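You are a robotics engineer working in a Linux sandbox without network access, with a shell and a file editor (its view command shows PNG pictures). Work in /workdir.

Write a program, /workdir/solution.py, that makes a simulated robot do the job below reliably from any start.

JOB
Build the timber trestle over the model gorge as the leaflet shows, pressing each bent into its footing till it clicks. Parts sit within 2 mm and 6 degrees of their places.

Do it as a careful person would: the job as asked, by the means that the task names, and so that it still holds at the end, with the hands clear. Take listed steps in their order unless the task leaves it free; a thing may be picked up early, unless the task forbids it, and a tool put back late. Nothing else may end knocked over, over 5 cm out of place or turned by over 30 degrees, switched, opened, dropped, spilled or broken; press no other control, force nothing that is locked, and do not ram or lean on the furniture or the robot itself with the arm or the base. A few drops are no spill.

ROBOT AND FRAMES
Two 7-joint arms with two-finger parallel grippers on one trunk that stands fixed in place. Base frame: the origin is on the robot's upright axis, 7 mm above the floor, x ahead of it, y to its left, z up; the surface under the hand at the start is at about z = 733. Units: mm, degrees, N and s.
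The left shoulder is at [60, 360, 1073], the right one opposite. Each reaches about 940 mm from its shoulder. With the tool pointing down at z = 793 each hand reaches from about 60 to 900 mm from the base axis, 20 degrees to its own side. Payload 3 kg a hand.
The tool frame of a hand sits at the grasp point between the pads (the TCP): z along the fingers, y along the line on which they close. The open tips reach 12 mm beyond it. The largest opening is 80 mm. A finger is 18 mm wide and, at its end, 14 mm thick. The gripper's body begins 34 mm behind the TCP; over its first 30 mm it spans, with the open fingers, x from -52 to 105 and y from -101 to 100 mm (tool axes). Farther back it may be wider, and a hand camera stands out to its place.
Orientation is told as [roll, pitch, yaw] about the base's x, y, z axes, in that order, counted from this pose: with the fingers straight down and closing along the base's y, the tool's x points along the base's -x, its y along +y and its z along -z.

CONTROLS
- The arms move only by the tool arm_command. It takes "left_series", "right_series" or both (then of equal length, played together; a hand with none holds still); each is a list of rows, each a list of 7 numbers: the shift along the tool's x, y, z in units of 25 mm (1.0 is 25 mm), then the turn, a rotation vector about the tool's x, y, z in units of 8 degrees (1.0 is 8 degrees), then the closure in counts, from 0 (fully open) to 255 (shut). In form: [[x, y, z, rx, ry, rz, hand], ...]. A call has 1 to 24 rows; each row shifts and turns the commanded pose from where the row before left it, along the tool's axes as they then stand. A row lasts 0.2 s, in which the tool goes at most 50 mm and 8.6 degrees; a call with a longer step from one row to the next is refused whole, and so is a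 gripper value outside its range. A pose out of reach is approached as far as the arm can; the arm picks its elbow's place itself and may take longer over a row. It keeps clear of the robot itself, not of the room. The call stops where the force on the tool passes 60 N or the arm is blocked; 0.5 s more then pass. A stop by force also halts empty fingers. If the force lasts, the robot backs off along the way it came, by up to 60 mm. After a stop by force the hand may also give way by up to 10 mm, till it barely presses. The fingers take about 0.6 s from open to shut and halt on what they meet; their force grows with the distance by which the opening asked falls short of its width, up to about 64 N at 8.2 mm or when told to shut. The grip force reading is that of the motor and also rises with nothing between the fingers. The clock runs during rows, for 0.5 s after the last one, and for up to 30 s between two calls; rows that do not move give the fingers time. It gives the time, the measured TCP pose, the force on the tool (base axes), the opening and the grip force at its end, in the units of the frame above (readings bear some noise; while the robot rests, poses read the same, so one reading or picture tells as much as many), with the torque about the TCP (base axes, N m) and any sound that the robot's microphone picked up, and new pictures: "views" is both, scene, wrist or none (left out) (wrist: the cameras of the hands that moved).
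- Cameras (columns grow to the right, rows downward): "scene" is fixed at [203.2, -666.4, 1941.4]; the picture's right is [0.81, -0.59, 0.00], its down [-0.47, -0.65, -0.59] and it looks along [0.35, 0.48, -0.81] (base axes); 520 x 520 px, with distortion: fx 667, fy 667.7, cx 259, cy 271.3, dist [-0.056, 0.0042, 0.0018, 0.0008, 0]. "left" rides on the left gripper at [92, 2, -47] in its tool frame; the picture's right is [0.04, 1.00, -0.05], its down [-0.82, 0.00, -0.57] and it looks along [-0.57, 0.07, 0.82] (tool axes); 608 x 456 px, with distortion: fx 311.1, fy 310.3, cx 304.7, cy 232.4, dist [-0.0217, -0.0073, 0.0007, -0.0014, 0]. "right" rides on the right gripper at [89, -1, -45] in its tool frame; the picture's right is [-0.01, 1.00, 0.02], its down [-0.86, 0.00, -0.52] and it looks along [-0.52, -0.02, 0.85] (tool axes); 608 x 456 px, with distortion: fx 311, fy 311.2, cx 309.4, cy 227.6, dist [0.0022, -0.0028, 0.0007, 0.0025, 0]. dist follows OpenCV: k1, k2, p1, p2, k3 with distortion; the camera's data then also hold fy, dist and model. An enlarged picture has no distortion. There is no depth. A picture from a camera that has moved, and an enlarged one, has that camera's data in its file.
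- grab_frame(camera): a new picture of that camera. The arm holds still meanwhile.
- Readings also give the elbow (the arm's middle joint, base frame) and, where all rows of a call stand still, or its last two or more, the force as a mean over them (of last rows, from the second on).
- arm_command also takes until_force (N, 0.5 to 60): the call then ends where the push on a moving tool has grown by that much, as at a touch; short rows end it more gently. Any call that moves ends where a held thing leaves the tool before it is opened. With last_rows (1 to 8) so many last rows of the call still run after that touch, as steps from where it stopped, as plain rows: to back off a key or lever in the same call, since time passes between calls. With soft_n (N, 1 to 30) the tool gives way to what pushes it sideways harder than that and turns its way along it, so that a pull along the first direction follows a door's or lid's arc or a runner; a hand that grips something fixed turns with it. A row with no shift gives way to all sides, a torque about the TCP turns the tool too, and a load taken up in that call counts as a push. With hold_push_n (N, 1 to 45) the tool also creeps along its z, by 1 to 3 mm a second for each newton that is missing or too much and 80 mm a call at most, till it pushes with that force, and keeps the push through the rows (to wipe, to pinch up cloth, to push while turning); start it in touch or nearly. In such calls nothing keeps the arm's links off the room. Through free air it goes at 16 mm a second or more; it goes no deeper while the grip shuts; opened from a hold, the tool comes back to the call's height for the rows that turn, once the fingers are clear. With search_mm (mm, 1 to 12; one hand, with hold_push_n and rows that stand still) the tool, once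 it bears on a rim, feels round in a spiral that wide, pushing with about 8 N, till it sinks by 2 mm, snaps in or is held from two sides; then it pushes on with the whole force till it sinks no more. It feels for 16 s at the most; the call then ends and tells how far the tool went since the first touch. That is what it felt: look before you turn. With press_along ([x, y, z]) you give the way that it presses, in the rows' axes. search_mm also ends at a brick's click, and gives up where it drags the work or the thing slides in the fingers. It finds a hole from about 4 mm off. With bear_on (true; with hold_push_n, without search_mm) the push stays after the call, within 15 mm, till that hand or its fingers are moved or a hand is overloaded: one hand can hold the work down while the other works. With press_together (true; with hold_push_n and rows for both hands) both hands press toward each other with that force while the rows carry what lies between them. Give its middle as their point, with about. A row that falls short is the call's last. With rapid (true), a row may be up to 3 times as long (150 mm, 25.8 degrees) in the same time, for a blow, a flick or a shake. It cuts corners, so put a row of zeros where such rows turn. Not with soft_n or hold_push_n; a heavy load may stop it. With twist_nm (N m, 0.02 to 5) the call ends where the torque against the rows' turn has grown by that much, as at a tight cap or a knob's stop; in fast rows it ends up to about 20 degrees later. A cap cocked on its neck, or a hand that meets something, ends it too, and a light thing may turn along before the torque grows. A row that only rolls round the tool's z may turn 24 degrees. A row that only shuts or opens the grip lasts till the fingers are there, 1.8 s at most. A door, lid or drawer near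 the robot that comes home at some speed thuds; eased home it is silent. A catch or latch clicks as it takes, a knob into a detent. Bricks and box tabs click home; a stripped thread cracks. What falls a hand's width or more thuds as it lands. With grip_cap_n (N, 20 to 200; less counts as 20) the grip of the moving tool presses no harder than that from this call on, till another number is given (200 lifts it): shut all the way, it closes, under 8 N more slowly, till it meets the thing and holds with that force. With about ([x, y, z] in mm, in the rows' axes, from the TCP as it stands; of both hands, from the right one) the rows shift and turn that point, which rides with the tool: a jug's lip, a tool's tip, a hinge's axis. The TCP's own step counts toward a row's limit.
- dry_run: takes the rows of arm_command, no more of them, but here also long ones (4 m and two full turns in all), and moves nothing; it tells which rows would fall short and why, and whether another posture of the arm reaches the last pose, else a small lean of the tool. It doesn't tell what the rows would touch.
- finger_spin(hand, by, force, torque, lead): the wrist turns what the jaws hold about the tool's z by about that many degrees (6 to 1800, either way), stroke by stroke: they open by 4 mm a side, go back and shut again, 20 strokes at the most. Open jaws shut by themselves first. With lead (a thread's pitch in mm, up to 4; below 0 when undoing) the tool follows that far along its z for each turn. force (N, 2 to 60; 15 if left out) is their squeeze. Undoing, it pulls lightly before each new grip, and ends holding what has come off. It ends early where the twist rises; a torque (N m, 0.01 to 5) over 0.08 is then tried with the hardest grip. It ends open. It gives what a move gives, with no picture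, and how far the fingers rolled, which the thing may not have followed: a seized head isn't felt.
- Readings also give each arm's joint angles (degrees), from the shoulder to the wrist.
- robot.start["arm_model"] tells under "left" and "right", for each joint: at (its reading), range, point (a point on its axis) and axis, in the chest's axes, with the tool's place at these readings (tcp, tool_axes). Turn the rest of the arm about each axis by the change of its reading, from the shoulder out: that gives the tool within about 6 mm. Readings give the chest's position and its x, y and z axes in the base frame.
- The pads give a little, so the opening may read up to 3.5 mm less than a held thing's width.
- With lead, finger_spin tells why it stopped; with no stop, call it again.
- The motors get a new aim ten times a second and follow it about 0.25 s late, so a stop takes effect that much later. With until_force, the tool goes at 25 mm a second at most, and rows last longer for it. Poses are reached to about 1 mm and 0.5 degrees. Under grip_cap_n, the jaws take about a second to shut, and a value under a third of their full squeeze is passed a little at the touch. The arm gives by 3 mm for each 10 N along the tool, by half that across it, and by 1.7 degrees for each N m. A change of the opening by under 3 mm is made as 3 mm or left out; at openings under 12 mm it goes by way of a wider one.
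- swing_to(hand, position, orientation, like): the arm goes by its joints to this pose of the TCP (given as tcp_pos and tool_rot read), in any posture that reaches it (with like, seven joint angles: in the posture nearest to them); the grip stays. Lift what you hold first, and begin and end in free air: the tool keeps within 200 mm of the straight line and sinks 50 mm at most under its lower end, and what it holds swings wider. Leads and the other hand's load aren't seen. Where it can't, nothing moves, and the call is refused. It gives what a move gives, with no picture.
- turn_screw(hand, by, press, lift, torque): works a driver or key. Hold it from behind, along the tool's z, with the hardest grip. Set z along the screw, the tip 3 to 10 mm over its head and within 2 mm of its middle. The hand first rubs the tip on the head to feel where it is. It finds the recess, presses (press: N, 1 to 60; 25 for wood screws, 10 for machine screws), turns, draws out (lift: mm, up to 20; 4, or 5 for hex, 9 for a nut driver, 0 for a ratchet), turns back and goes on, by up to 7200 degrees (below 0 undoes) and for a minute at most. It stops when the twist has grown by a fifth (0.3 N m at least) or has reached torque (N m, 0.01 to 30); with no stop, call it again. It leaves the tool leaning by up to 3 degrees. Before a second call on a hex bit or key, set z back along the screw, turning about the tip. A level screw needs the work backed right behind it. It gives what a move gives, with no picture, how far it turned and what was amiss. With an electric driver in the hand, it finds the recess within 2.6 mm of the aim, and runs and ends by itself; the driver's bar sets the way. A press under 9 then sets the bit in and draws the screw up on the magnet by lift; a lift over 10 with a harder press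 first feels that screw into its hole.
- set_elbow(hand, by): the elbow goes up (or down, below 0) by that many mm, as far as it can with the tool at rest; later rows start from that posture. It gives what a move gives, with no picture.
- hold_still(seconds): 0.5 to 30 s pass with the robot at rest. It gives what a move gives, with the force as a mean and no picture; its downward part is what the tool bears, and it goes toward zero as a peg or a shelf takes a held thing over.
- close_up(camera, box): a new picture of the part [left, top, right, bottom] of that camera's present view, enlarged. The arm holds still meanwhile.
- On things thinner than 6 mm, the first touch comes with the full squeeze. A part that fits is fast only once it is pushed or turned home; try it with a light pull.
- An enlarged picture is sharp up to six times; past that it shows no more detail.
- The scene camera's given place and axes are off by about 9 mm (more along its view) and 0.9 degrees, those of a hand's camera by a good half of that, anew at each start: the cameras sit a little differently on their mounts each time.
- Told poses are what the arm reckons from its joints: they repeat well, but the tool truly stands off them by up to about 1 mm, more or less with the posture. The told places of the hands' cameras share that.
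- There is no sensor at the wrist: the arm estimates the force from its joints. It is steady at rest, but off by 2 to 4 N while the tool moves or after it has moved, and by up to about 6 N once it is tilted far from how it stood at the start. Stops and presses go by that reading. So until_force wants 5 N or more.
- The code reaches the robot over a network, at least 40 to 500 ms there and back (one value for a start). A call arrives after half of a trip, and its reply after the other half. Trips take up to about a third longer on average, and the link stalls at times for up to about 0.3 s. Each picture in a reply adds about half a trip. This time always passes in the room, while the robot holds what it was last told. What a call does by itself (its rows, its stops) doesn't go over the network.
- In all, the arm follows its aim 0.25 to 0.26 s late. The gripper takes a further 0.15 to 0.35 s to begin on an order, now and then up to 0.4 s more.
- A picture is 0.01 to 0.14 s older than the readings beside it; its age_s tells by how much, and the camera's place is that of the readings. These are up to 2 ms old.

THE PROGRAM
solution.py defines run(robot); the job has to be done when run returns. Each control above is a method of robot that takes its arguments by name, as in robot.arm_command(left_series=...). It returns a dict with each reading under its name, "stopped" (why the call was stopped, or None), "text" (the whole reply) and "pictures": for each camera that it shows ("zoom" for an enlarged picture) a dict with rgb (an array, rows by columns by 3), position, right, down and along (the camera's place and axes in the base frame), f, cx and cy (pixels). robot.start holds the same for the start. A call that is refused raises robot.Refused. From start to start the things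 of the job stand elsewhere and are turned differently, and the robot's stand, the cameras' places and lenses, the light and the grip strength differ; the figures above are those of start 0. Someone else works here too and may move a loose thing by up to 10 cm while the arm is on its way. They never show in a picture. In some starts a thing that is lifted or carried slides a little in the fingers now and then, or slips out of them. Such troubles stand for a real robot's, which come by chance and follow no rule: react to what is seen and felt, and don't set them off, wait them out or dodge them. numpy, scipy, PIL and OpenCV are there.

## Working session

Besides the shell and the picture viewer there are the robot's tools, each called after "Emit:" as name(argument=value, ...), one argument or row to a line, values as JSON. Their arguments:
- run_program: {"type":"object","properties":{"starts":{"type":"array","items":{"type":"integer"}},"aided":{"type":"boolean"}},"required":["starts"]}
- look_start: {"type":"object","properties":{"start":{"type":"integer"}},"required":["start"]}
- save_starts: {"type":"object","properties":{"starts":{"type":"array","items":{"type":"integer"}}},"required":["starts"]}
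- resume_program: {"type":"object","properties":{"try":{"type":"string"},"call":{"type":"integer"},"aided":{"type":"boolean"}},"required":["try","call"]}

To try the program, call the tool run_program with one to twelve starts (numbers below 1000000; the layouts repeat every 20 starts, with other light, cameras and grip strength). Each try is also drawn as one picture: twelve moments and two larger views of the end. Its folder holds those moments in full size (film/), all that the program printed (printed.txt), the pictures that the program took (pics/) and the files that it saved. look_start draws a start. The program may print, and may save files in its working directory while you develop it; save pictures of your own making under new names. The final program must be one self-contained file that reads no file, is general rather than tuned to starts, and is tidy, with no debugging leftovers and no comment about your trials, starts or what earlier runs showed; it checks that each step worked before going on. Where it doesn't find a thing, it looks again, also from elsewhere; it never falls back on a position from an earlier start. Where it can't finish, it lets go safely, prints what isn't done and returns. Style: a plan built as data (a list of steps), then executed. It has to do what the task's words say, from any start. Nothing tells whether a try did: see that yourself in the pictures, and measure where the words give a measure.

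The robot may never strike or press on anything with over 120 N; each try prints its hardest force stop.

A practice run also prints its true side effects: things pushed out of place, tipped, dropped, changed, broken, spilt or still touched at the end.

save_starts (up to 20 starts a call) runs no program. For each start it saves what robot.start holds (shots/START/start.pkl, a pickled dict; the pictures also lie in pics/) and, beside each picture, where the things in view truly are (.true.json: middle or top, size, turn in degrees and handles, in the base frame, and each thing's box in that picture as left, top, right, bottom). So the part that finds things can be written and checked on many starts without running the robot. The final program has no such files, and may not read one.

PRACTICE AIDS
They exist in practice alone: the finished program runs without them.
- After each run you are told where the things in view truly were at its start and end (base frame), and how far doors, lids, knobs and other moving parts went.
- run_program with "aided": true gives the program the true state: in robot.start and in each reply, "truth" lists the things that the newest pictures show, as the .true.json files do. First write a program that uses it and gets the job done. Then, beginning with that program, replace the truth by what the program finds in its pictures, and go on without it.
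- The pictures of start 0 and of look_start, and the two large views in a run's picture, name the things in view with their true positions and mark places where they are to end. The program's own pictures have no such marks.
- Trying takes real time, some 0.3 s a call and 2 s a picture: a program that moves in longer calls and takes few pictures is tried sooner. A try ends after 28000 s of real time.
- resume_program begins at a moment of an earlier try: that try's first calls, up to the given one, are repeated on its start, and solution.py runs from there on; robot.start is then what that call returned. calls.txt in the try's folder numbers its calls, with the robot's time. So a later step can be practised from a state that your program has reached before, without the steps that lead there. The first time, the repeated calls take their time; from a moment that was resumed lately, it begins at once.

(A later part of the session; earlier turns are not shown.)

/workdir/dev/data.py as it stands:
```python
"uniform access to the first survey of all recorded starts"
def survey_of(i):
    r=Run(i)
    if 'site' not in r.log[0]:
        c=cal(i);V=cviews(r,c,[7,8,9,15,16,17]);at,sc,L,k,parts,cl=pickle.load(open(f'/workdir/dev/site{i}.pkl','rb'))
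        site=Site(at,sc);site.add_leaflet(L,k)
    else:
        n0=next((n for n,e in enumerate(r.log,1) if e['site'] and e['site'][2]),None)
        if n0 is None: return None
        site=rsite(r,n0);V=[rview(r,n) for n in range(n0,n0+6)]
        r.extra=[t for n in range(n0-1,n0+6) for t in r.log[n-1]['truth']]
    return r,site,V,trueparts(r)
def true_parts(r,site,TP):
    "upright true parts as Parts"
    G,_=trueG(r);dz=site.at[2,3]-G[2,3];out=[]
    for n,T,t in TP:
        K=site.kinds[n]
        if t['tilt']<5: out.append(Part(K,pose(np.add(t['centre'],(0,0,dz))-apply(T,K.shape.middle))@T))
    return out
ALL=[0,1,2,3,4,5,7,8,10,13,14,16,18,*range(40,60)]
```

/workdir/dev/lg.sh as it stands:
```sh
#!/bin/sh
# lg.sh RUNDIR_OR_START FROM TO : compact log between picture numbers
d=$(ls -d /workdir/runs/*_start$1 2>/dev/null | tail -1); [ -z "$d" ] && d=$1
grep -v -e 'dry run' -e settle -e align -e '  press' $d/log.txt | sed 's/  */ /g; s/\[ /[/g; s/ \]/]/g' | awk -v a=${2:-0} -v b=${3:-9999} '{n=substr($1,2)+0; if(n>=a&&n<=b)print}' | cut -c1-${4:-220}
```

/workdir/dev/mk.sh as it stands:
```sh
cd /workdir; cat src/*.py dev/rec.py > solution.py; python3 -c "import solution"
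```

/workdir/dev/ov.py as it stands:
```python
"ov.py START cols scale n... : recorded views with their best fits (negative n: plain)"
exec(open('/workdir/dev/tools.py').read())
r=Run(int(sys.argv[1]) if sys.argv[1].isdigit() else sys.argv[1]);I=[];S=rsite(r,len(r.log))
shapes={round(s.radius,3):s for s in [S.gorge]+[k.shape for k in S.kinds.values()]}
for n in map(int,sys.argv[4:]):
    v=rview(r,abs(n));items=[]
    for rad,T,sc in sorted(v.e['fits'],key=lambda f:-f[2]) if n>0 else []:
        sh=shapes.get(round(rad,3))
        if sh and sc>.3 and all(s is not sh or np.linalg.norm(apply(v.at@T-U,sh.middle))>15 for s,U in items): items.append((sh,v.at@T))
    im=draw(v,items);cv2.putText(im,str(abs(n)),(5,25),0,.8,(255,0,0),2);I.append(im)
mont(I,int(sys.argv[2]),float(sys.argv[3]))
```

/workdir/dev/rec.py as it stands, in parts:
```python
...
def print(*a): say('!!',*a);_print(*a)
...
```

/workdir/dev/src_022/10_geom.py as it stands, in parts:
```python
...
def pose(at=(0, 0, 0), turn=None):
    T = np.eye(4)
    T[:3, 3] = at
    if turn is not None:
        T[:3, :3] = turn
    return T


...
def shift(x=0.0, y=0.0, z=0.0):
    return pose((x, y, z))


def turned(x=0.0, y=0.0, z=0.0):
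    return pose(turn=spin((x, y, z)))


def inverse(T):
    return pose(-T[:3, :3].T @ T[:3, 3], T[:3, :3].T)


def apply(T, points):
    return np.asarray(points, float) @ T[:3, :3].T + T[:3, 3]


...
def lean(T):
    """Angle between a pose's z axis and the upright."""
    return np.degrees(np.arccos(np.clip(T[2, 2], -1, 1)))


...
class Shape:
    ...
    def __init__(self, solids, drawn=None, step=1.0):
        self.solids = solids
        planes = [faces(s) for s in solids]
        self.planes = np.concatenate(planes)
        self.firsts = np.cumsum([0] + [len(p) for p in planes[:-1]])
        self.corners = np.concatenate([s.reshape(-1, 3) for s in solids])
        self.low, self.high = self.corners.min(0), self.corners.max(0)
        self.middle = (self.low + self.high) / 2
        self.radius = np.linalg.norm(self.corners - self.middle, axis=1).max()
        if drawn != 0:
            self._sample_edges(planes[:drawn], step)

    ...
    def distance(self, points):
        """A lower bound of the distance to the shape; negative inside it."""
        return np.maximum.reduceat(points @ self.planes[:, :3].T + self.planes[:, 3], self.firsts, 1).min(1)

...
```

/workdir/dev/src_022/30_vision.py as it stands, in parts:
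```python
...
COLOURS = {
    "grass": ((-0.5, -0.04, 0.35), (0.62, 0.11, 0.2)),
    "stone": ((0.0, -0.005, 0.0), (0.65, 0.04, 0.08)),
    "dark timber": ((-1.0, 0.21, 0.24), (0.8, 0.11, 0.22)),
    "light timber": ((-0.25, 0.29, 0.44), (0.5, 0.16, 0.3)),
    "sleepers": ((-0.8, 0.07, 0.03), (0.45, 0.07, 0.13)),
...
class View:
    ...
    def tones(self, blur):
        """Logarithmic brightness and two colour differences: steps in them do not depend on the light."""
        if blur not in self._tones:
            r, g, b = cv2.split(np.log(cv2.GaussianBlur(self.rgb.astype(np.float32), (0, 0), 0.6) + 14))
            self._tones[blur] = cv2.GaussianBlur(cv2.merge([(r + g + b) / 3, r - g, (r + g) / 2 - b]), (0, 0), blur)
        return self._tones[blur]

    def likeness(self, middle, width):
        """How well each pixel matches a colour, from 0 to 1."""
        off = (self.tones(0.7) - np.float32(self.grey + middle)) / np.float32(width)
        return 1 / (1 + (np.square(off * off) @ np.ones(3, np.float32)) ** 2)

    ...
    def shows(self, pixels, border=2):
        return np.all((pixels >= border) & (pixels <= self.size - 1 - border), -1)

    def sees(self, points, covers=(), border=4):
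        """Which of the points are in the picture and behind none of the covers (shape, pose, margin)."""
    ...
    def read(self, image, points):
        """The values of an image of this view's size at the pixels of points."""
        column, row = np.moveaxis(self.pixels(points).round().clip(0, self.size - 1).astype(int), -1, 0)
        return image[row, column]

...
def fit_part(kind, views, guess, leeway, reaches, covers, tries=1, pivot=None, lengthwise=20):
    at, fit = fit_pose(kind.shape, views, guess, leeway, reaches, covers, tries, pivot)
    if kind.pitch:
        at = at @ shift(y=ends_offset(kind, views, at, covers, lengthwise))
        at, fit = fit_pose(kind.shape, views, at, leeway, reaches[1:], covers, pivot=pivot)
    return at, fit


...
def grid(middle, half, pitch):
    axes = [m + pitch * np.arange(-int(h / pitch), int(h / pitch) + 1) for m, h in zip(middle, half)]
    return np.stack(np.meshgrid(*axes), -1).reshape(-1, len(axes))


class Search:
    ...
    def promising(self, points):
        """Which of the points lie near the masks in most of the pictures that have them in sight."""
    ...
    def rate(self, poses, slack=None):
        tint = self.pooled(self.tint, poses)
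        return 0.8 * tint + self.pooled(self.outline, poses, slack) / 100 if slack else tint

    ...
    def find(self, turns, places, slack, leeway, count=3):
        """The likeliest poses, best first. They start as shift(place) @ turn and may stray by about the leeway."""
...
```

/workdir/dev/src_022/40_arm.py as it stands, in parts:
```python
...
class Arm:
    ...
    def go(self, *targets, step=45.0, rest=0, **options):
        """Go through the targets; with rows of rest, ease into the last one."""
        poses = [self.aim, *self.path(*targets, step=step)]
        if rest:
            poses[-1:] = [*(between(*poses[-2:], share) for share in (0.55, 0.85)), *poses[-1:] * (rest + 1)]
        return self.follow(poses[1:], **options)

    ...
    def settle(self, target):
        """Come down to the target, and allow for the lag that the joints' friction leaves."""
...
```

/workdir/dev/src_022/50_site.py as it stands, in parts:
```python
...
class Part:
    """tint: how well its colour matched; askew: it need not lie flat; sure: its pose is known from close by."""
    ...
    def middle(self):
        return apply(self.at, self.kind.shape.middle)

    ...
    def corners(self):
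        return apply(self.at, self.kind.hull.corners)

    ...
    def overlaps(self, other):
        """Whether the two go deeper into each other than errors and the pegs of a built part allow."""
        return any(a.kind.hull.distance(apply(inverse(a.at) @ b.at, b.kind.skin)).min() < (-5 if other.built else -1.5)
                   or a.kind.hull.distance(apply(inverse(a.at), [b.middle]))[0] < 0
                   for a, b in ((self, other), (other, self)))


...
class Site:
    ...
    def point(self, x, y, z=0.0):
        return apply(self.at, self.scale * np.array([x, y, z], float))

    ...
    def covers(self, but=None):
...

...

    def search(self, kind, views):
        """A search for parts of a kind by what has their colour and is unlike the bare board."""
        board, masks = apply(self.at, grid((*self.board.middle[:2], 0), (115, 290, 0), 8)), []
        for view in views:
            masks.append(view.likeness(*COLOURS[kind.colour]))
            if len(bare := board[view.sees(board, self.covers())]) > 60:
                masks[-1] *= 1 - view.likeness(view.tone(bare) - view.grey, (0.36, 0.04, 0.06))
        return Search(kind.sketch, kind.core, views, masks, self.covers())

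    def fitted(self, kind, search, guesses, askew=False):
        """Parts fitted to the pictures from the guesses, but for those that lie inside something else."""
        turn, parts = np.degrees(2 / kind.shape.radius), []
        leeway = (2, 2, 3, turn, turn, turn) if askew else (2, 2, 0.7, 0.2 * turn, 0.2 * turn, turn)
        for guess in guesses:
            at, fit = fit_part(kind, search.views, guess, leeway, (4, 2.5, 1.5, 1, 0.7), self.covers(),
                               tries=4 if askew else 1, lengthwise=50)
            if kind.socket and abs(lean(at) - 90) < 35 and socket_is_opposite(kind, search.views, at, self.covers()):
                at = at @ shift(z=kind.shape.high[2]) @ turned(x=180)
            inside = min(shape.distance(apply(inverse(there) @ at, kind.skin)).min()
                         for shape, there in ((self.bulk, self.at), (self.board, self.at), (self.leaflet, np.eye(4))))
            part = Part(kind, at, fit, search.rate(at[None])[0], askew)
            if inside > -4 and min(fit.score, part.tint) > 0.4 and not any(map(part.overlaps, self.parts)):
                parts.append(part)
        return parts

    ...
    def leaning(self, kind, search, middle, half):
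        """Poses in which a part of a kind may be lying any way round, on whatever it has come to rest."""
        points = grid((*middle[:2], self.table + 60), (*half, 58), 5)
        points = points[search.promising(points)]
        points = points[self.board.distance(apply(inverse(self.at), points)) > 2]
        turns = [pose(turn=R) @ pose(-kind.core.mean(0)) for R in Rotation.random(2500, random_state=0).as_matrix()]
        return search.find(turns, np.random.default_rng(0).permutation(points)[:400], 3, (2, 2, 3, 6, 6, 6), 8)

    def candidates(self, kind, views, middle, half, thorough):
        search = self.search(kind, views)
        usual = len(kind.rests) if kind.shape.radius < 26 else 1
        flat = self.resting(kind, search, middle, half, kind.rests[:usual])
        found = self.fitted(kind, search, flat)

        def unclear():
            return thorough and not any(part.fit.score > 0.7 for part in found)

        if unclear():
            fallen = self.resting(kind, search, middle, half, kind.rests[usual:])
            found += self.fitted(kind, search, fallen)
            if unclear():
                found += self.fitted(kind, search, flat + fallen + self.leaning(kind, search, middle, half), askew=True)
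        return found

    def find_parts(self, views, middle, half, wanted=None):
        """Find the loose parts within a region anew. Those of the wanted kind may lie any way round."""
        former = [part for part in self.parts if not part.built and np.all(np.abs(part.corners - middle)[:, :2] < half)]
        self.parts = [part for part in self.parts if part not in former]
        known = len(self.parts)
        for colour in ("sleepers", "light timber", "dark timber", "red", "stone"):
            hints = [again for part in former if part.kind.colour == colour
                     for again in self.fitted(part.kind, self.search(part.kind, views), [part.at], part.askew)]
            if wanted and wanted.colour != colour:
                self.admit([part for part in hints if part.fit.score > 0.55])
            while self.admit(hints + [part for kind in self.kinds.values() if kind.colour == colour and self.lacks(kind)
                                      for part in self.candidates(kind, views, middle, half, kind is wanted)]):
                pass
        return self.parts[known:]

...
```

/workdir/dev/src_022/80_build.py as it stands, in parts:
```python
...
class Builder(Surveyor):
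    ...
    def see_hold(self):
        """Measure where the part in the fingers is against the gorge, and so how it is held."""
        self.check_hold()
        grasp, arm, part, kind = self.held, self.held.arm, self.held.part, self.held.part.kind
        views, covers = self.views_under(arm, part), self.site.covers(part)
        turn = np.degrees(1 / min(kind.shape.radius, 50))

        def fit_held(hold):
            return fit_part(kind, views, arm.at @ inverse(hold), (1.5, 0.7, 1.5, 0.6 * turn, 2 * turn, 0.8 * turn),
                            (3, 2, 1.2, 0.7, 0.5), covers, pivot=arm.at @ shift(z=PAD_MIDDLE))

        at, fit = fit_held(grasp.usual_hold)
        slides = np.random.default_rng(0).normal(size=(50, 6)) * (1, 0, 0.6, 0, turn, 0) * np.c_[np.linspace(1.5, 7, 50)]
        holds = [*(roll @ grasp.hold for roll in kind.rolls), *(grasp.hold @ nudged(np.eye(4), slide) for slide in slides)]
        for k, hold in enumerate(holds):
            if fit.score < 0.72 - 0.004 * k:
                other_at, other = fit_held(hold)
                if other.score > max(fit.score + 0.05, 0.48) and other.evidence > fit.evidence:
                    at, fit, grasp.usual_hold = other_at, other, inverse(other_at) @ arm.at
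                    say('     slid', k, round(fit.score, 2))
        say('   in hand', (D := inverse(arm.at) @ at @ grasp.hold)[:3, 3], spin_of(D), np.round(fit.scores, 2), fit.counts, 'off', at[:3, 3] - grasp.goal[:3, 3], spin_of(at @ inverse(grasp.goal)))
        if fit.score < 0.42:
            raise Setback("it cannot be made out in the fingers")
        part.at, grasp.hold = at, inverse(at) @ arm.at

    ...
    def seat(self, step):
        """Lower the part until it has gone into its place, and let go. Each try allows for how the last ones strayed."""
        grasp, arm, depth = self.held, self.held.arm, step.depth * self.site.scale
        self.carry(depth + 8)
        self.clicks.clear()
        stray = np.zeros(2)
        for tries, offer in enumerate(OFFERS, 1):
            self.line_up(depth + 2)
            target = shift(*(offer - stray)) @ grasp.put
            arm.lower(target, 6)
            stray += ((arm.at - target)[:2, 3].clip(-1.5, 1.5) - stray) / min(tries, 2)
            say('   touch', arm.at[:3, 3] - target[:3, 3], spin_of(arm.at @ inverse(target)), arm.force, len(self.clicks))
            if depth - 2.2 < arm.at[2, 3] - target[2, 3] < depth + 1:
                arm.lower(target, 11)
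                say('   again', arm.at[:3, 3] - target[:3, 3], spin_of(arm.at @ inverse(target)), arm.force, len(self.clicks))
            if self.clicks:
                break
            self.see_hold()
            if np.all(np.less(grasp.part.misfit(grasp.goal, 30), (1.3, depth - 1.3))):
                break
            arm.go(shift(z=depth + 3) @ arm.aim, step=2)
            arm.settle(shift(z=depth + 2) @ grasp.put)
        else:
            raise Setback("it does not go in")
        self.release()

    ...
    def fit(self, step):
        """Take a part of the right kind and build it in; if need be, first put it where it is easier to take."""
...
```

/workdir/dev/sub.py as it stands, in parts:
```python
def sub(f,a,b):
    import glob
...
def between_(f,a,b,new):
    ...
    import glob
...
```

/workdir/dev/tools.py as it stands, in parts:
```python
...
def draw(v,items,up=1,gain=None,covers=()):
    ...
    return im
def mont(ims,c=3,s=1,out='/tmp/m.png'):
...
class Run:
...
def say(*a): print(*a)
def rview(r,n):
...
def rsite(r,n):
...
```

View /tmp/m.png

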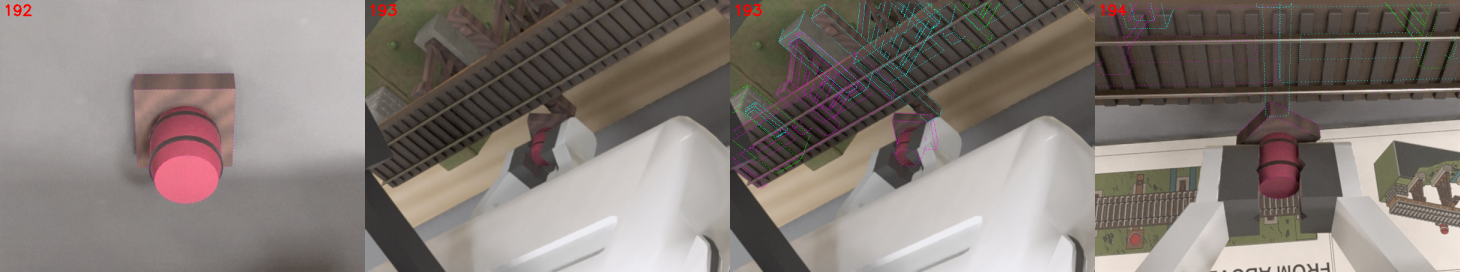

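```bash
cd /workdir && cat dev/sub.py && cat > /tmp/e.py <<'E'
exec(open('/workdir/dev/sub.py').read())
sub('80','''        """Measure where the part in the fingers is against the gorge, and so how it is held."""''',
'''        """Measure where the part in the fingers is against the gorge, and so how it is held; if enough of it shows."""''')
sub('80','''        at, fit = fit_held(grasp.usual_hold)
''','''        at, fit = fit_held(grasp.usual_hold)
        if sum(fit.counts) < 60:
            say('   hidden', fit.counts)
            return
''')
sub('80','other.evidence > fit.evidence:','other.evidence > fit.evidence + 12:')
sub('80','''            arm.go(shift(z=depth + 3) @ arm.aim, step=2)
            arm.settle(shift(z=depth + 2) @ grasp.put)
''','''            arm.go(shift(z=depth + 7) @ arm.aim, step=2, rest=3)
''')
E
python3 /tmp/e.py; cat dev/tools.py; cat dev/b2.py
```

```text
def sub(f,a,b):
    import glob
    f=glob.glob('/workdir/src/%s*.py'%f)[0] if f.isdigit() else f
    s=open(f).read();assert s.count(a)==1,(f,s.count(a),a);open(f,'w').write(s.replace(a,b))
def between_(f,a,b,new):
    "replace from the start of a up to (not including) b"
    import glob
    f=glob.glob('/workdir/src/%s*.py'%f)[0] if f.isdigit() else f
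    s=open(f).read();assert s.count(a)==1,(f,s.count(a),a);i=s.index(a);j=s.index(b,i+1) if b else len(s);open(f,'w').write(s[:i]+new+s[j:])
import glob,pickle,sys,os
from PIL import Image
for _f in sorted(glob.glob('/workdir/src/*.py')): exec(compile(open(_f).read(),_f,'exec'))
np.set_printoptions(precision=2,suppress=True,linewidth=170)
def load(f,corr=np.eye(4)):
    p=pickle.load(open(f,'rb')); v=View(p,corr); v.p=p; v.name=os.path.basename(f)[:-4]; return v
def draw(v,items,up=1,gain=None,covers=()):
    im=v.rgb.astype(np.float32); im=np.clip(255*(im*(gain or 230/np.percentile(im,99.5))/255)**.7,0,255).astype(np.uint8)
    im=cv2.resize(im,None,fx=up,fy=up,interpolation=cv2.INTER_CUBIC)
    for k,(sh,T) in enumerate(items):
        i,px,n=visible_edges(v,sh,inverse(v.at)@T,covers)
        for u in np.round((px+.5)*up-.5).astype(int): im[u[1],u[0]]=[(255,0,255),(0,255,255),(255,255,0),(0,255,0)][k%4]
    return im
def mont(ims,c=3,s=1,out='/tmp/m.png'):
    ims=[cv2.resize(i,None,fx=s,fy=s,interpolation=cv2.INTER_AREA) if s!=1 else i for i in ims]
    h=max(i.shape[0] for i in ims);w=max(i.shape[1] for i in ims);c=min(c,len(ims))
    W=np.zeros((h*((len(ims)+c-1)//c),w*c,3),np.uint8)
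    for k,i in enumerate(ims): W[h*(k//c):h*(k//c)+i.shape[0],w*(k%c):w*(k%c)+i.shape[1]]=i
    Image.fromarray(W).save(out)
def shapefit(sights,makers,P,sig,poses_of,leeway,reaches):
    """sights: (view,key,covers); makers[key](P)->(solids,drawn); P dict; sig dict of free params"""
    names=list(sig); lw=np.r_[leeway,[sig[n] for n in names]]; n0=len(leeway); x=np.zeros(len(lw))
    def PP(x): return {**P,**{n:P[n]+d for n,d in zip(names,x[n0:])}}
    for reach in reaches:
        shapes={k:Shape(*m(PP(x))) for k,m in makers.items()}; F=[]
        for (v,k,cov),T in zip(sights,poses_of(x[:n0])):
            i,px,nn=visible_edges(v,shapes[k],T,cov)
            w=max(2,reach*v.f/apply(T,shapes[k].middle)[2])
            if w<7 and len(i): m=lone_edges(px,nn);i,px,nn=i[m],px[m],nn[m]
            o,s=edge_offsets(v,px,nn,w) if len(i) else np.zeros((2,0,3))
            F.append((v,k,shapes[k].samples[i],nn,(px*nn).sum(1)[:,None]+o,s**2/(s**2+.07**2)*np.sqrt(s/(s[:,:1]+1e-9)),np.full(len(i),w)))
        goal,trust,width=(np.concatenate([f[j] for f in F]) for j in (4,5,6))
        def lines(x):
            C={k:np.concatenate([s.reshape(-1,3) for s in m(PP(x))[0]]) for k,m in makers.items()};out=[]
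            for f,T in zip(F,poses_of(x[:n0])):
                S=f[2];a=C[f[1]][S[:,0].astype(int)];b=C[f[1]][S[:,1].astype(int)]
                out.append((f[0].flat(apply(T,a+S[:,2:]*(b-a)))*f[3]).sum(1))
            return np.concatenate(out)
        here=lines(x);J=np.array([(lines(x+1e-3*r)-here)*1e3 for r in np.diag(lw)]).T;ch=np.zeros(len(lw));rows=np.arange(len(here))
        for share in (.7,.5,.35,.25,.2,.2):
            e=goal-(here+J@ch)[:,None];W=trust/(1+(e/(share*width[:,None]+.2))**2)**2;pk=W.argmax(1);w=W[rows,pk]/(.25*width+.8)**2
            N=J.T@(J*w[:,None])+np.eye(len(lw));ch=np.linalg.solve(N,J.T@(w*(goal[rows,pk]-here))-x/lw)
        x=x+ch*lw
    e=e[rows,pk];sp=np.sqrt(np.diag(np.linalg.inv(N)))*lw
    print('med|e|',np.array([np.median(np.abs(q)) if len(q) else -1 for q in np.split(e,np.cumsum([len(f[2]) for f in F])[:-1])]))
    print(' '.join(f'{n}={PP(x)[n]:.2f}'+(f'(~{s:.2f})' if s>.05 else '') for n,s in zip(names,sp[n0:])))
    return x[:n0],PP(x)
class Run:
    def __init__(s,d):
        s.d=sorted(glob.glob(f'/workdir/runs/*_start{d}'))[-1] if isinstance(d,int) else d
        L=pickle.load(open(s.d+'/log.pkl','rb'));s.log=L['views'];s.truth=L['truth'];s.extra=L['extra']
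        s.files=sorted(glob.glob(s.d+'/pics/*_zoom.png'),key=lambda f:int(os.path.basename(f).split('_')[0]))
    def view(s,n,corr=None):
        "n counts from 1"
        e=s.log[n-1];T=e['told']
        v=View(dict(rgb=np.array(Image.open(s.files[n-1]).convert('RGB')),f=e['f'],cx=e['centre'][0]+.5,cy=e['centre'][1]+.5,position=T[:3,3],right=T[:3,0],down=T[:3,1],along=T[:3,2]),e['correction'] if corr is None else corr)
        v.covers.append((Shape(finger_solids(e['opening']),drawn=0),e['at'],1.0));v.e=e;v.arm=e['arm'];return v
def uniq(T):
    d={}
    for t in T: d[(t['name'],tuple(t.get('centre',t.get('top',[]))))]=t
    return [d[k] for k in sorted(d)]
def trueG(r):
    g=[t for t in r.extra if t['name']=='model gorge'][0]
    return pose((*g['centre'][:2],g['foot_top_z'][0]))@turned(z=g['yaw']+90),g['size'][0]/300
KN={'stone abutment':'abutment','fire barrel platform':'platform','stringer span':'stringer','bridge track':'track','short trestle bent':'short bent','medium trestle bent':'medium bent','tall trestle bent':'tall bent'}
def trueparts(r): return [(KN[t['name']],pose((*t['centre'][:2],t['foot_top_z'][0]))@turned(z=t['yaw']+90),t) for t in uniq(r.extra) if t['name'] in KN]
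def cal(i): return pickle.load(open(f'/workdir/dev/cal{i}.pkl','rb'))
def cviews(r,c,ns):
    V=[r.view(n,c['C'][r.log[n-1]['arm']]) for n in ns]
    for v in V: v.grey=c['grey'][v.arm]
    return V
sys.path.insert(0,'/workdir/dev');from lay import things
def trueleaf(r,i): return [t for t in r.extra+r.truth+things(i%20)+things(i%20+20) if 'leaflet' in t['name']][0]
def say(*a): print(*a)
def rview(r,n):
    v=r.view(n);v.grey=v.e['grey'];return v
def rsite(r,n):
    at,s,leaf,parts=r.log[n-1]['site'];S=Site(at,s)
    if leaf: S.leaflet=Shape(leaf,drawn=0);S.ground.add([S.leaflet],np.eye(4))
    S.parts=[Part(S.kinds[k],T,built=b) for k,T,b in parts];return S
"offline benchmark of the recorded close inspections: b2 [kindname] rundirs"
import os;os.environ['OMP_NUM_THREADS']=os.environ['OPENBLAS_NUM_THREADS']='1'
exec(open('/workdir/dev/tools.py').read());exec(open('/workdir/dev/data.py').read())
import time,multiprocessing;cv2.setNumThreads(1)
def job(d):
    r=Run(d);o=[];last=0
    for l in open(d+'/log.txt'):
        if '   found' not in l: continue
        n=int(l[1:4])
        if n<=18 or abs(r.log[n-1]['f']-r.log[n-2]['f'])<1 and abs(r.log[n-4]['f']-r.log[n-5]['f'])<1 and n>21: continue
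        V=[rview(r,k) for k in (n-2,n-1,n)];S=rsite(r,n);r.extra=[t for k in (n-2,n-1,n) for t in r.log[k-1]['truth']];TP=trueparts(r)
        P=[p for p in S.parts if not p.built]
        if not P: continue
        p=min(P,key=lambda p:sum(np.linalg.norm(np.cross(unit(p.middle-v.at[:3,3]),(v.at@turned(x=6))[:3,2])) for v in V[:2]))
        if sys.argv[1] not in p.kind.name: continue
        half=p.kind.shape.radius+(FAR if V[0].f<400 and p.kind.name!='track' else NEAR);t0=time.time()
        F=S.find_parts(V,p.middle,(half,half),p.kind);D=lambda q,t:np.linalg.norm(q.middle-t['centre'])
        e=lambda q:min([D(q,t) for m,T,t in TP if m==q.kind.name and abs(lean(q.at)-t['tilt'])<15]+[999])
        miss=[(m,t['centre']) for m,T,t in TP if m==p.kind.name and np.abs(p.middle-t['centre']).max()<half-p.kind.shape.radius and min([D(q,t) for q in S.parts if q.kind is p.kind]+[999])>3.5]
        o.append(f'{n}{p.kind.name[:2]}({time.time()-t0:.0f}s)'+''.join(f' {q.fit.score:.2f}/{q.tint:.2f}' for q in F if q.kind is p.kind and e(q)<=3.5 and (q.fit.score<.65 or q.tint<.7))+''.join(f' FALSE {q.kind.name}{q.middle.round()}L{lean(q.at):.0f} e{e(q):.0f} {q.fit.score:.2f}/{q.tint:.2f}' for q in F if e(q)>3.5)+(f' MISSED{miss}' if miss else ''))
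        if len(o)>22: break
    return d[-11:]+' '+'; '.join(o)
if __name__=='__main__':
    with multiprocessing.Pool(2) as P:
        for l in P.imap(job,sys.argv[2:]): print(l,flush=True)
```

```bash
cd /workdir && sh dev/lg.sh 66 229 310 230 | grep -v unwind; python3 dev/ov.py 66 4 0.6 -230 -231 -232 -233 -234 -235 -236 -237 -238 -239 -240 -241
```

```text
[229 1675] CHECK [-0.07 0.56 0.07 0.04 -0.05 0.03] [0.25 0.3 0.4] [13.92 -0.62]
[229 1675] !! Setback (check the track in the middle): it does not sit right.
[231 1683] board [-0.58 -0.45 0. 0. 0. 0.04] 0.83
[234 1709] found track[794, 44, 808]L49:0.44
[237 1732] found track[796, 37, 800]L52:0.45
[240 1757] found track[795, 36, 794]L48:0.42
[246 1800] found track[853, 98, 757]L50:0.48
[249 1829] found
[255 1869] found track[850, 95, 761]L35:0.55
[258 1897] found track[844, 85, 766]L35:0.62
[258 1906] GRASP track right 91 from [844. 85. 766.] 35 [25. 4. 31.] [37. 3. 94.] 30 12 to [738. 14. 835.] 0
[258 1907] no route right 1070 [782. 16. 870.] 8
[259 1909] pregrasp 50 [-0.01 0.16 0.01 -0. 0. -0.03] 0.24
[259 1909] !! Setback (check the track in the middle): it is no longer where it was.
[261 1914] board [-0.78 -0.34 0. -0. -0. -0.02] 0.8
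[264 1935] found track[755, -17, 820]L77:0.48
[267 1959] found
[273 2005] found track[802, 39, 801]L127:0.58
[279 2057] found track[804, 41, 794]L118:0.56
[282 2085] found track[802, 37, 802]L119:0.46
[285 2113] found
[291 2163] found track[856, 101, 758]L34:0.53
[297 2217] found track[799, 40, 799]L49:0.50
[300 2253] found
[306 2298] found track[799, 38, 805]L35:0.65
[309 2328] found track[840, 73, 760]L33:0.59
[309 2328] !! Stopped: a loose track was not found. Not done: check the track in the middle; check the platform on the left.
[309 2337] cpu 523.161795519 MB 368 most wound [65.3, 132.2]
```

View /tmp/m.png

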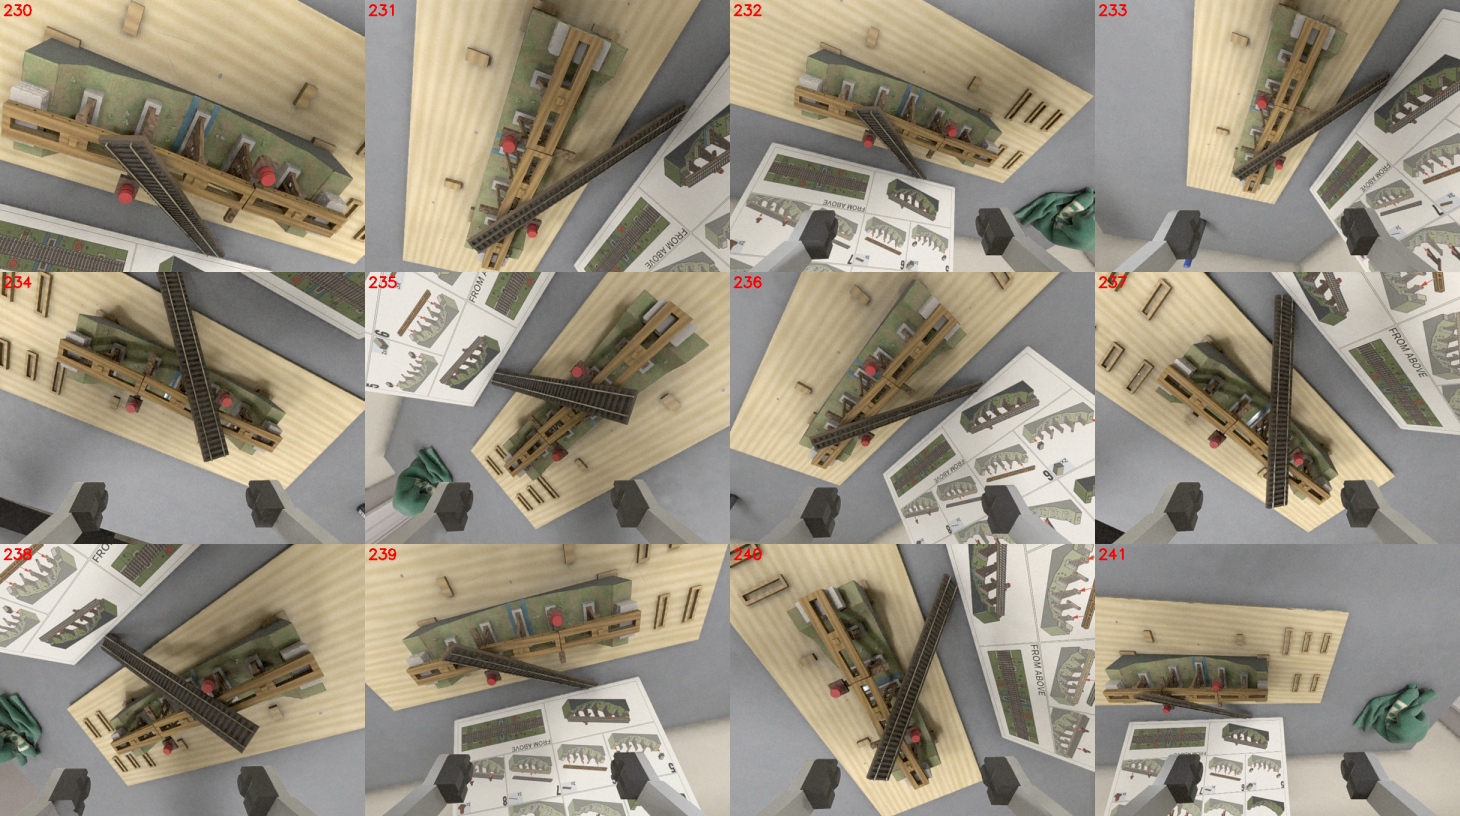

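```bash
cd /workdir && cat > /tmp/e.py <<'E'
exec(open('/workdir/dev/sub.py').read())
between_('50','        turn, parts = np.degrees(2 / kind.shape.radius), []','            if kind.socket','''        turn, parts = np.degrees(2 / kind.shape.radius), []
        leeway = (2.5, 2.5, 2.5, *np.degrees(2 / kind.shape.radii)) if askew else (2, 2, 0.7, 0.2 * turn, 0.2 * turn, turn)
        for guess in guesses:
            at, fit = fit_part(kind, search.views, guess, leeway, (4, 2.5, 1.5, 1, 0.7), self.covers(), 5 if askew else 1,
                               guess @ pose(kind.shape.middle) if askew else None, lengthwise=50)
''')
sub('50','''            if inside > -4 and min''','''            if min(inside, part.corners[:, 2].min() - self.table) > -4 and min''')
sub('10','''        if drawn != 0:''','''        self.radii = np.sqrt(np.square(self.corners - self.middle) @ (1 - np.eye(3))).max(0)
        if drawn != 0:''')
E
python3 /tmp/e.py
cat > dev/t35.py <<'E'
"leaning track of 022/66"
import os;os.environ['OMP_NUM_THREADS']=os.environ['OPENBLAS_NUM_THREADS']='1'
exec(open('/workdir/dev/tools.py').read())
import time,multiprocessing;cv2.setNumThreads(1)
def job(a):
    n,k=a;r=Run('/workdir/runs/022_start66')
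    V=[rview(r,j) for j in range(n-k+1,n+1)];S=rsite(r,n);K=S.kinds['track'];t0=time.time()
    S.parts=[p for p in S.parts if p.kind is not K]
    F=S.find_parts(V,S.point(0,0,90),(195,195) if k==3 else (380,580),K)
    return f'{n} {k} {time.time()-t0:.0f}s '+' '.join(f'{p.middle.round()} L{lean(p.at):.0f} {p.fit.score:.2f} {p.fit.counts}' for p in F)
if __name__=='__main__':
    with multiprocessing.Pool(2) as P:
        for l in P.imap(job,[(234,3),(237,3),(240,3),(246,6),(249,3),(255,6),(258,3),(264,3),(273,6),(282,3),(309,3)]): print(l,flush=True)
E
python3 dev/t35.py
```

```text
234 3 12s 
237 3 13s 
240 3 12s 
246 6 25s [800.  37. 806.] L42 0.55 [740, 437, 692, 787, 264, 885]
249 3 7s 
255 6 24s 
258 3 13s [756.  10. 827.] L107 0.50 [324, 470, 313]
264 3 12s [769.  -3. 812.] L77 0.43 [439, 226, 411]
273 6 23s [801.  38. 806.] L43 0.62 [310, 597, 905, 760, 513, 734]
282 3 10s 
309 3 13s 
```

```bash
cd /workdir && cat > /tmp/t.py <<'E'
exec(open('/workdir/dev/tools.py').read())
import time
r=Run('/workdir/runs/022_start66');ims=[]
for n in (234,237,258,282):
    V=[rview(r,j) for j in range(n-2,n+1)];S=rsite(r,n);K=S.kinds['track']
    S.parts=[p for p in S.parts if p.kind is not K]
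    se=S.search(K,V)
    G=[pose((799,37,806))@turned(z=yaw)@turned(x=-26.5)@turned(y=ro)@pose(-K.shape.middle) for ro in (-21,21) for yaw in (-45,-50,-55)]
    print(n,se.rate(np.array(G),3))
    F=S.fitted(K,se,G,True)
    print([(p.middle.round(),round(lean(p.at)),round(p.fit.score,2),round(p.tint,2)) for p in F])
    best=max(F,key=S.belief);T=best.at
    middle,half=S.point(0,0,90),(195,195)
    points = grid((*middle[:2], S.table + 60), (*half, 58), 5)
    points = points[se.promising(points)]
    d=K.hull.distance(apply(inverse(T),points));print(' promising',len(points),(d<6).sum(),'rate',se.rate(T[None],3),se.rate(T[None],1.35))
    t0=time.time();L=S.leaning(K,se,middle,half)
    for g in L[:5]:
        D=inverse(T)@g;print('   ',apply(D,K.shape.middle).round(),D[:3,1].round(2),D[:3,2].round(2),se.rate(g[None],1.35))
    ims+=[draw(v,[(K.shape,T)]) for v in V[:2]]
mont(ims,4,.6)
E
python3 /tmp/t.py
```

```text
234 [0.73 0.63 0.41 0.98 0.75 0.42]
[(array([799.,  38., 805.]), 35, 0.68, np.float64(0.53))]
 promising 4013 800 rate [0.94] [0.89]
    [ 10. 120.  -0.] [-0.12 -0.99  0.06] [-0.47  0.   -0.88] [0.98]
    [ 12. 111.  -9.] [-0.19 -0.97  0.16] [0.6  0.01 0.8 ] [0.97]
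    [ -2. 119.   8.] [-0.06 -1.    0.02] [-0.42  0.01 -0.91] [0.96]
    [108.  62.  48.] [-0.73  0.68 -0.1 ] [-0.69 -0.72  0.06] [0.95]
    [ 3. -0. -3.] [-0.19 -0.97  0.16] [0.6  0.02 0.8 ] [0.95]
237 [0.84 0.7  0.43 1.04 0.78 0.42]
[(array([799.,  37., 806.]), 35, 0.55, np.float64(0.64))]
 promising 3201 870 rate [1.08] [1.07]
    [6. 3. 1.] [ 0.01  1.   -0.01] [0.26 0.01 0.96] [1.01]
    [ 5. 13. -5.] [-0.02  1.   -0.02] [0.43 0.03 0.9 ] [0.96]
    [ 4. 39. -8.] [-0.04  1.    0.07] [ 0.05  0.08 -1.  ] [0.94]
    [  6.  68. -11.] [-0.    1.   -0.01] [0.46 0.01 0.89] [0.94]
    [ 2. 60. -3.] [-0.04  1.   -0.02] [0.35 0.04 0.94] [0.93]
258 [0.8  0.77 0.47 0.87 0.82 0.49]
[(array([796.,  40., 805.]), 33, 0.47, np.float64(0.6)), (array([798.,  37., 803.]), 34, 0.65, np.float64(0.53))]
 promising 4668 1079 rate [0.93] [0.91]
    [  6.  50. -13.] [-0.01 -1.   -0.03] [ 0.1  -0.03  0.99] [1.04]
    [  5.  68. -16.] [ 0.03  1.   -0.04] [ 0.58 -0.05 -0.81] [0.99]
    [  1.  69. -17.] [-0.01  1.    0.04] [-0.84  0.01 -0.54] [1.]
    [-10. -52.   1.] [-0.   -0.99 -0.11] [ 0.99 -0.02  0.15] [1.02]
    [  6.  69. -16.] [-0.   -1.   -0.08] [-0.03 -0.08  1.  ] [0.99]
282 [0.83 0.68 0.44 0.85 0.72 0.43]
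[]Traceback (most recent call last):
  File "/tmp/t.py", line 12, in <module>
    best=max(F,key=S.belief);T=best.at
ValueError: max() iterable argument is empty
```

View /tmp/m.png

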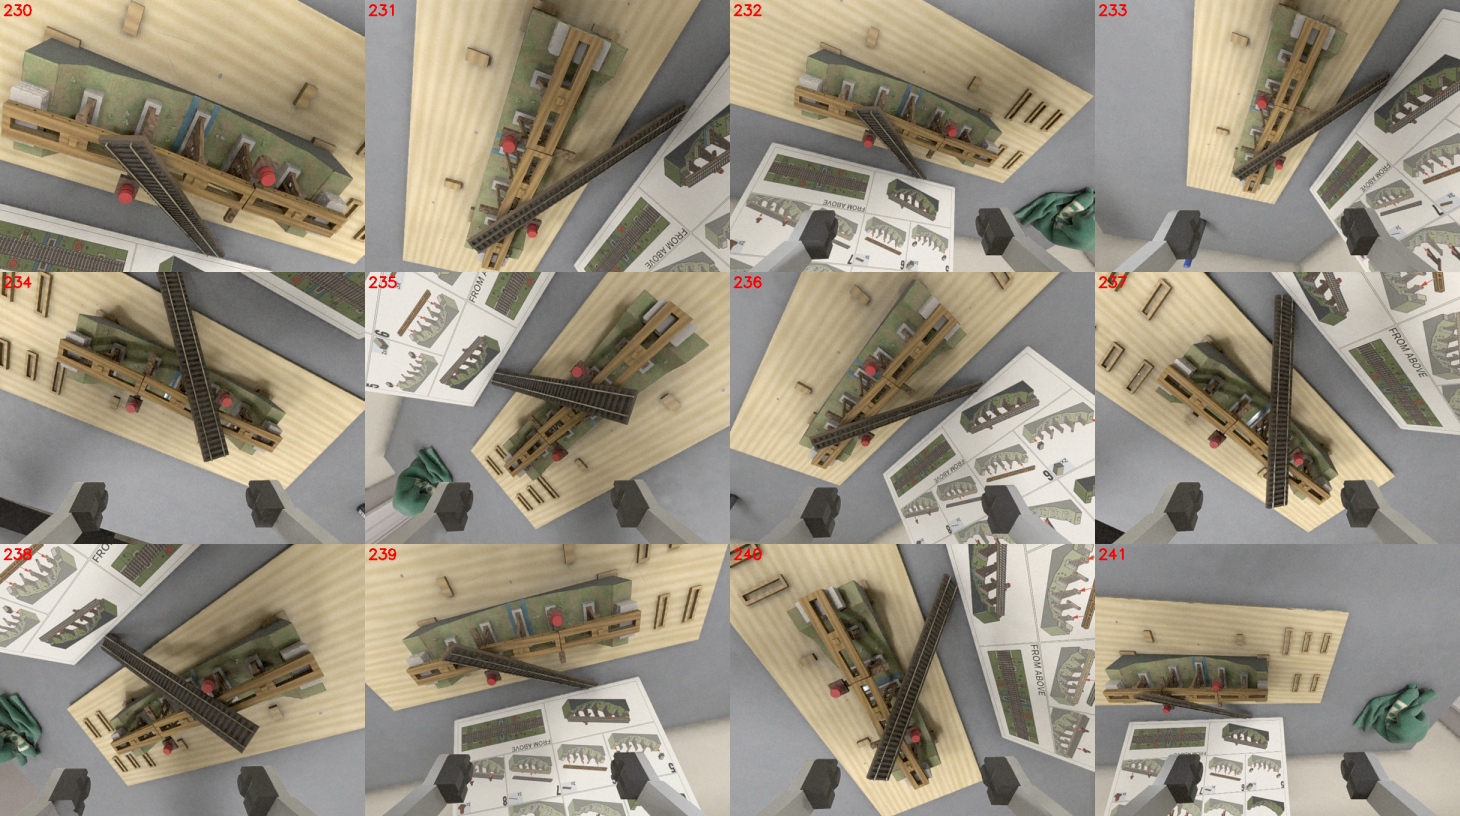

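```bash
cd /workdir && cat > /tmp/t.py <<'E'
exec(open('/workdir/dev/tools.py').read())
r=Run('/workdir/runs/022_start66')
V=[rview(r,j) for j in range(232,235)];S=rsite(r,234);K=S.kinds['track'];S.parts=[p for p in S.parts if p.kind is not K]
T=S.fitted(K,S.search(K,V),[pose((799,37,806))@turned(z=-45)@turned(x=-26.5)@turned(y=21)@pose(-K.shape.middle)],True)[0].at
pickle.dump(T,open('/tmp/T.pkl','wb'))
for n in (232,233,234,235,236,237,256,257,258,280,281,282):
    v=rview(r,n);P=apply(T,K.core);t=v.read(v.tones(.7),P)-v.grey
    print(n,np.percentile(t,[10,50,90],axis=0).T.round(2).tolist(),v.sees(P,S.covers()).mean())
for n in (13,14,15,16):
    v=rview(r,n);p=[p for p in rsite(r,22).parts if p.kind.name=='track'][0];P=apply(p.at,K.core);P=P[v.sees(P)];
    if len(P): t=v.read(v.tones(.7),P)-v.grey;print(n,np.percentile(t,[10,50,90],axis=0).T.round(2).tolist())
for n in (234,237,240,249,258,264,282,309):
    V=[rview(r,j) for j in range(n-2,n+1)]
    at,fit=fit_part(K,V,T,(2.5,2.5,2.5,.8,7,.8),(4,2.5,1.5,1,.7),S.covers(),5,T@pose(K.shape.middle),50)
    p=Part(K,at);print(n,fit.values[:6],np.round(fit.scores,2),apply(inverse(T),p.middle),[q.kind.name for q in S.parts if p.overlaps(q)],p.corners[:,2].min()-S.table,S.search(K,V).rate(at[None]))
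E
python3 /tmp/t.py
```

```text
232 [[-1.33, -1.0, -0.7], [-0.0, 0.02, 0.05], [-0.01, 0.04, 0.08]] 1.0
233 [[-1.62, -1.33, -0.85], [0.02, 0.04, 0.07], [0.08, 0.11, 0.13]] 1.0
234 [[-1.72, -1.56, -1.05], [0.03, 0.05, 0.09], [-0.0, 0.08, 0.15]] 0.625
235 [[-1.43, -1.23, -0.9], [-0.01, 0.03, 0.07], [-0.03, 0.05, 0.13]] 1.0
236 [[-1.5, -1.14, -0.9], [0.01, 0.03, 0.08], [0.03, 0.08, 0.18]] 1.0
237 [[-1.53, -1.32, -1.05], [0.02, 0.04, 0.08], [0.04, 0.09, 0.13]] 1.0
256 [[-1.41, -1.03, -0.86], [0.01, 0.03, 0.05], [0.02, 0.06, 0.11]] 1.0
257 [[-1.51, -1.4, -1.04], [0.02, 0.04, 0.08], [-0.01, 0.03, 0.11]] 0.9375
258 [[-1.37, -1.06, -0.73], [0.01, 0.03, 0.06], [0.0, 0.04, 0.1]] 0.75
280 [[-1.58, -1.33, -1.19], [0.02, 0.04, 0.07], [0.02, 0.06, 0.11]] 1.0
281 [[-1.8, -1.66, -1.28], [0.03, 0.06, 0.08], [0.04, 0.12, 0.18]] 1.0
282 [[-1.84, -1.23, -0.8], [0.02, 0.05, 0.09], [0.06, 0.12, 0.19]] 1.0
14 [[-0.95, -0.91, -0.88], [0.04, 0.05, 0.06], [0.04, 0.05, 0.06]]
15 [[-1.1, -0.96, -0.9], [0.03, 0.05, 0.06], [0.03, 0.06, 0.08]]
16 [[-1.03, -0.79, -0.66], [0.01, 0.03, 0.06], [-0.02, 0.02, 0.08]]
234 [ 0.26  0.5  -0.11 -0.03 -0.1   0.06] [0.71 0.7  0.43] [ 0.14 -0.03  3.77] [] 0.35444386254607707 [0.53]
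237 [-0.23  0.1   1.02 -0.12 -0.22 -0.11] [0.55 0.72 0.39] [ 1.25 -1.23  4.14] [] -0.3597686797198776 [0.63]
240 [-0.05 -0.52 -0.01 -0.32 -1.69 -0.07] [0.69 0.68 0.48] [ 0.75 -1.16  3.37] [] -1.0597512751626255 [0.74]
249 [ 0.1   0.87  0.13 -0.06 -0.84 -0.05] [0.9  0.37 0.77] [0.95 0.29 3.32] [] -1.740413922865514 [0.26]
258 [ 0.07 -0.01 -0.28 -0.04 -0.66 -0.01] [0.53 0.74 0.79] [ 1.11 -1.28  3.75] [] -0.7796961731393139 [0.48]
264 [ 0.07  1.07 -0.1   0.    0.52 -0.01] [0.91 0.86 0.69] [1.13 0.09 2.92] [] -1.9199500255463136 [0.18]
282 [-0.23 -0.02  0.86 -0.03  0.12 -0.03] [0.61 0.52 0.66] [ 0.83 -0.72  3.85] [] -0.09541803170009189 [0.32]
309 [-0.05  0.33  0.28 -0.02 -0.49 -0.04] [0.53 0.71 0.54] [ 0.41 -1.49  5.  ] [] 1.1074142177974409 [0.62]
```

```bash
cd /workdir && cat > /tmp/e.py <<'E'
exec(open('/workdir/dev/sub.py').read())
between_('50','    def search(self, kind, views):','            if len(bare','''    def search(self, kind, views, askew=False):
        """A search for parts of a kind by what has their colour and is unlike the bare board. Askew ones may be darker."""
        board, masks = apply(self.at, grid((*self.board.middle[:2], 0), (115, 290, 0), 8)), []
        colour = COLOURS[kind.colour] + askew * np.array([(-0.4, 0, 0), (0.4, 0, 0.04)])
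        for view in views:
            masks.append(view.likeness(*colour))
''')
sub('50','''        return search.find(turns, np.random.default_rng(0).permutation(points)[:400], 3, (2, 2, 3, 6, 6, 6), 8)
''','''        guesses = search.find(turns, np.random.default_rng(0).permutation(points)[:400], 3, (2, 2, 3, 6, 6, 6), 8)
        if guesses and (length := kind.shape.radius) > 3 * kind.shape.radii[1]:
            turns = [guess @ shift(y=y) @ turned(y=roll) for guess in guesses
                     for y in np.arange(-0.8 * length, 0.8 * length, 8) for roll in range(0, 360, 20)]
            turns = [turn for turn in turns if apply(turn, kind.hull.corners)[:, 2].min() > self.table - 12]
            guesses = search.find(turns or guesses, grid((0, 0, 0), (4, 4, 4), 4), 2.5, (2, 2, 2, *[150 / length] * 3), 10)
        return guesses
''')
sub('50','''            if unclear():
                found += self''','''            if unclear():
                search = self.search(kind, views, askew=True)
                found += self''')
sub('50','self.search(part.kind, views), [part.at]','self.search(part.kind, views, part.askew), [part.at]')
sub('50','''        """Poses in which a part of a kind may be lying any way round, on whatever it has come to rest."""''',
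'''        """Poses in which a part of a kind may be lying any way round. A long one is also tried slid and rolled."""''')
E
python3 /tmp/e.py; python3 dev/t35.py
```

```text
234 3 15s [796.  41. 806.] L145 0.77 [456, 389, 265]
237 3 15s [799.  36. 806.] L35 0.55 [927, 735, 774]
240 3 15s [800.  38. 805.] L35 0.66 [891, 804, 759]
246 6 31s [801.  33. 801.] L32 0.64 [762, 604, 734, 786, 253, 870]
249 3 12s [800.  38. 804.] L36 0.72 [574, 562, 531]
255 6 29s [800.  37. 805.] L33 0.74 [327, 589, 900, 786, 533, 751]
258 3 16s [798.  37. 803.] L34 0.66 [732, 799, 678]
264 3 15s [799.  37. 804.] L36 0.81 [546, 692, 669]
273 6 29s [800.  37. 804.] L35 0.67 [320, 570, 899, 787, 538, 753]
282 3 15s [799.  37. 805.] L34 0.70 [892, 863, 760]
309 3 15s [799.  37. 807.] L34 0.63 [824, 725, 849]
```

```bash
cd /workdir && cat > /tmp/e.py <<'E'
exec(open('/workdir/dev/sub.py').read())
between_('50','''            turns = [guess @ shift(y=y) @ turned(y=roll)''','''        return guesses

    def candidates''','''            turns = [guess @ shift(y=y) @ turned(y=roll) for guess in guesses
                     for y in np.arange(-0.8 * length, 0.8 * length, 8) for roll in range(-90, 90, 15)]
            turns = [turn for turn in turns if apply(turn, kind.hull.corners)[:, 2].min() > self.table - 12]
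            guesses = search.find(turns or guesses, grid((0, 0, 0), (4, 4, 4), 4), 2.5, (2, 2, 2, *[150 / length] * 3), 6)
            guesses += [guess @ shift(z=kind.sketch.high[2]) @ turned(y=180) for guess in guesses]
''')
E
python3 /tmp/e.py; python3 dev/t35.py; sh dev/mk.sh
```

```text
234 3 17s [799.  38. 806.] L35 0.65 [811, 736, 564]
237 3 17s [799.  37. 806.] L35 0.55 [927, 734, 773]
240 3 17s [800.  38. 804.] L35 0.64 [891, 804, 759]
246 6 34s [801.  33. 801.] L32 0.63 [764, 607, 735, 788, 252, 871]
249 3 12s [800.  38. 804.] L36 0.69 [575, 562, 531]
255 6 33s [800.  37. 805.] L33 0.75 [327, 589, 900, 786, 533, 751]
258 3 17s [798.  37. 803.] L31 0.61 [737, 699, 680]
264 3 14s [799.  37. 804.] L36 0.81 [546, 692, 668]
273 6 31s [800.  37. 804.] L35 0.69 [320, 570, 899, 787, 539, 749]
282 3 16s [799.  37. 805.] L34 0.71 [893, 863, 760]
309 3 16s [800.  37. 805.] L35 0.63 [821, 722, 857]
```

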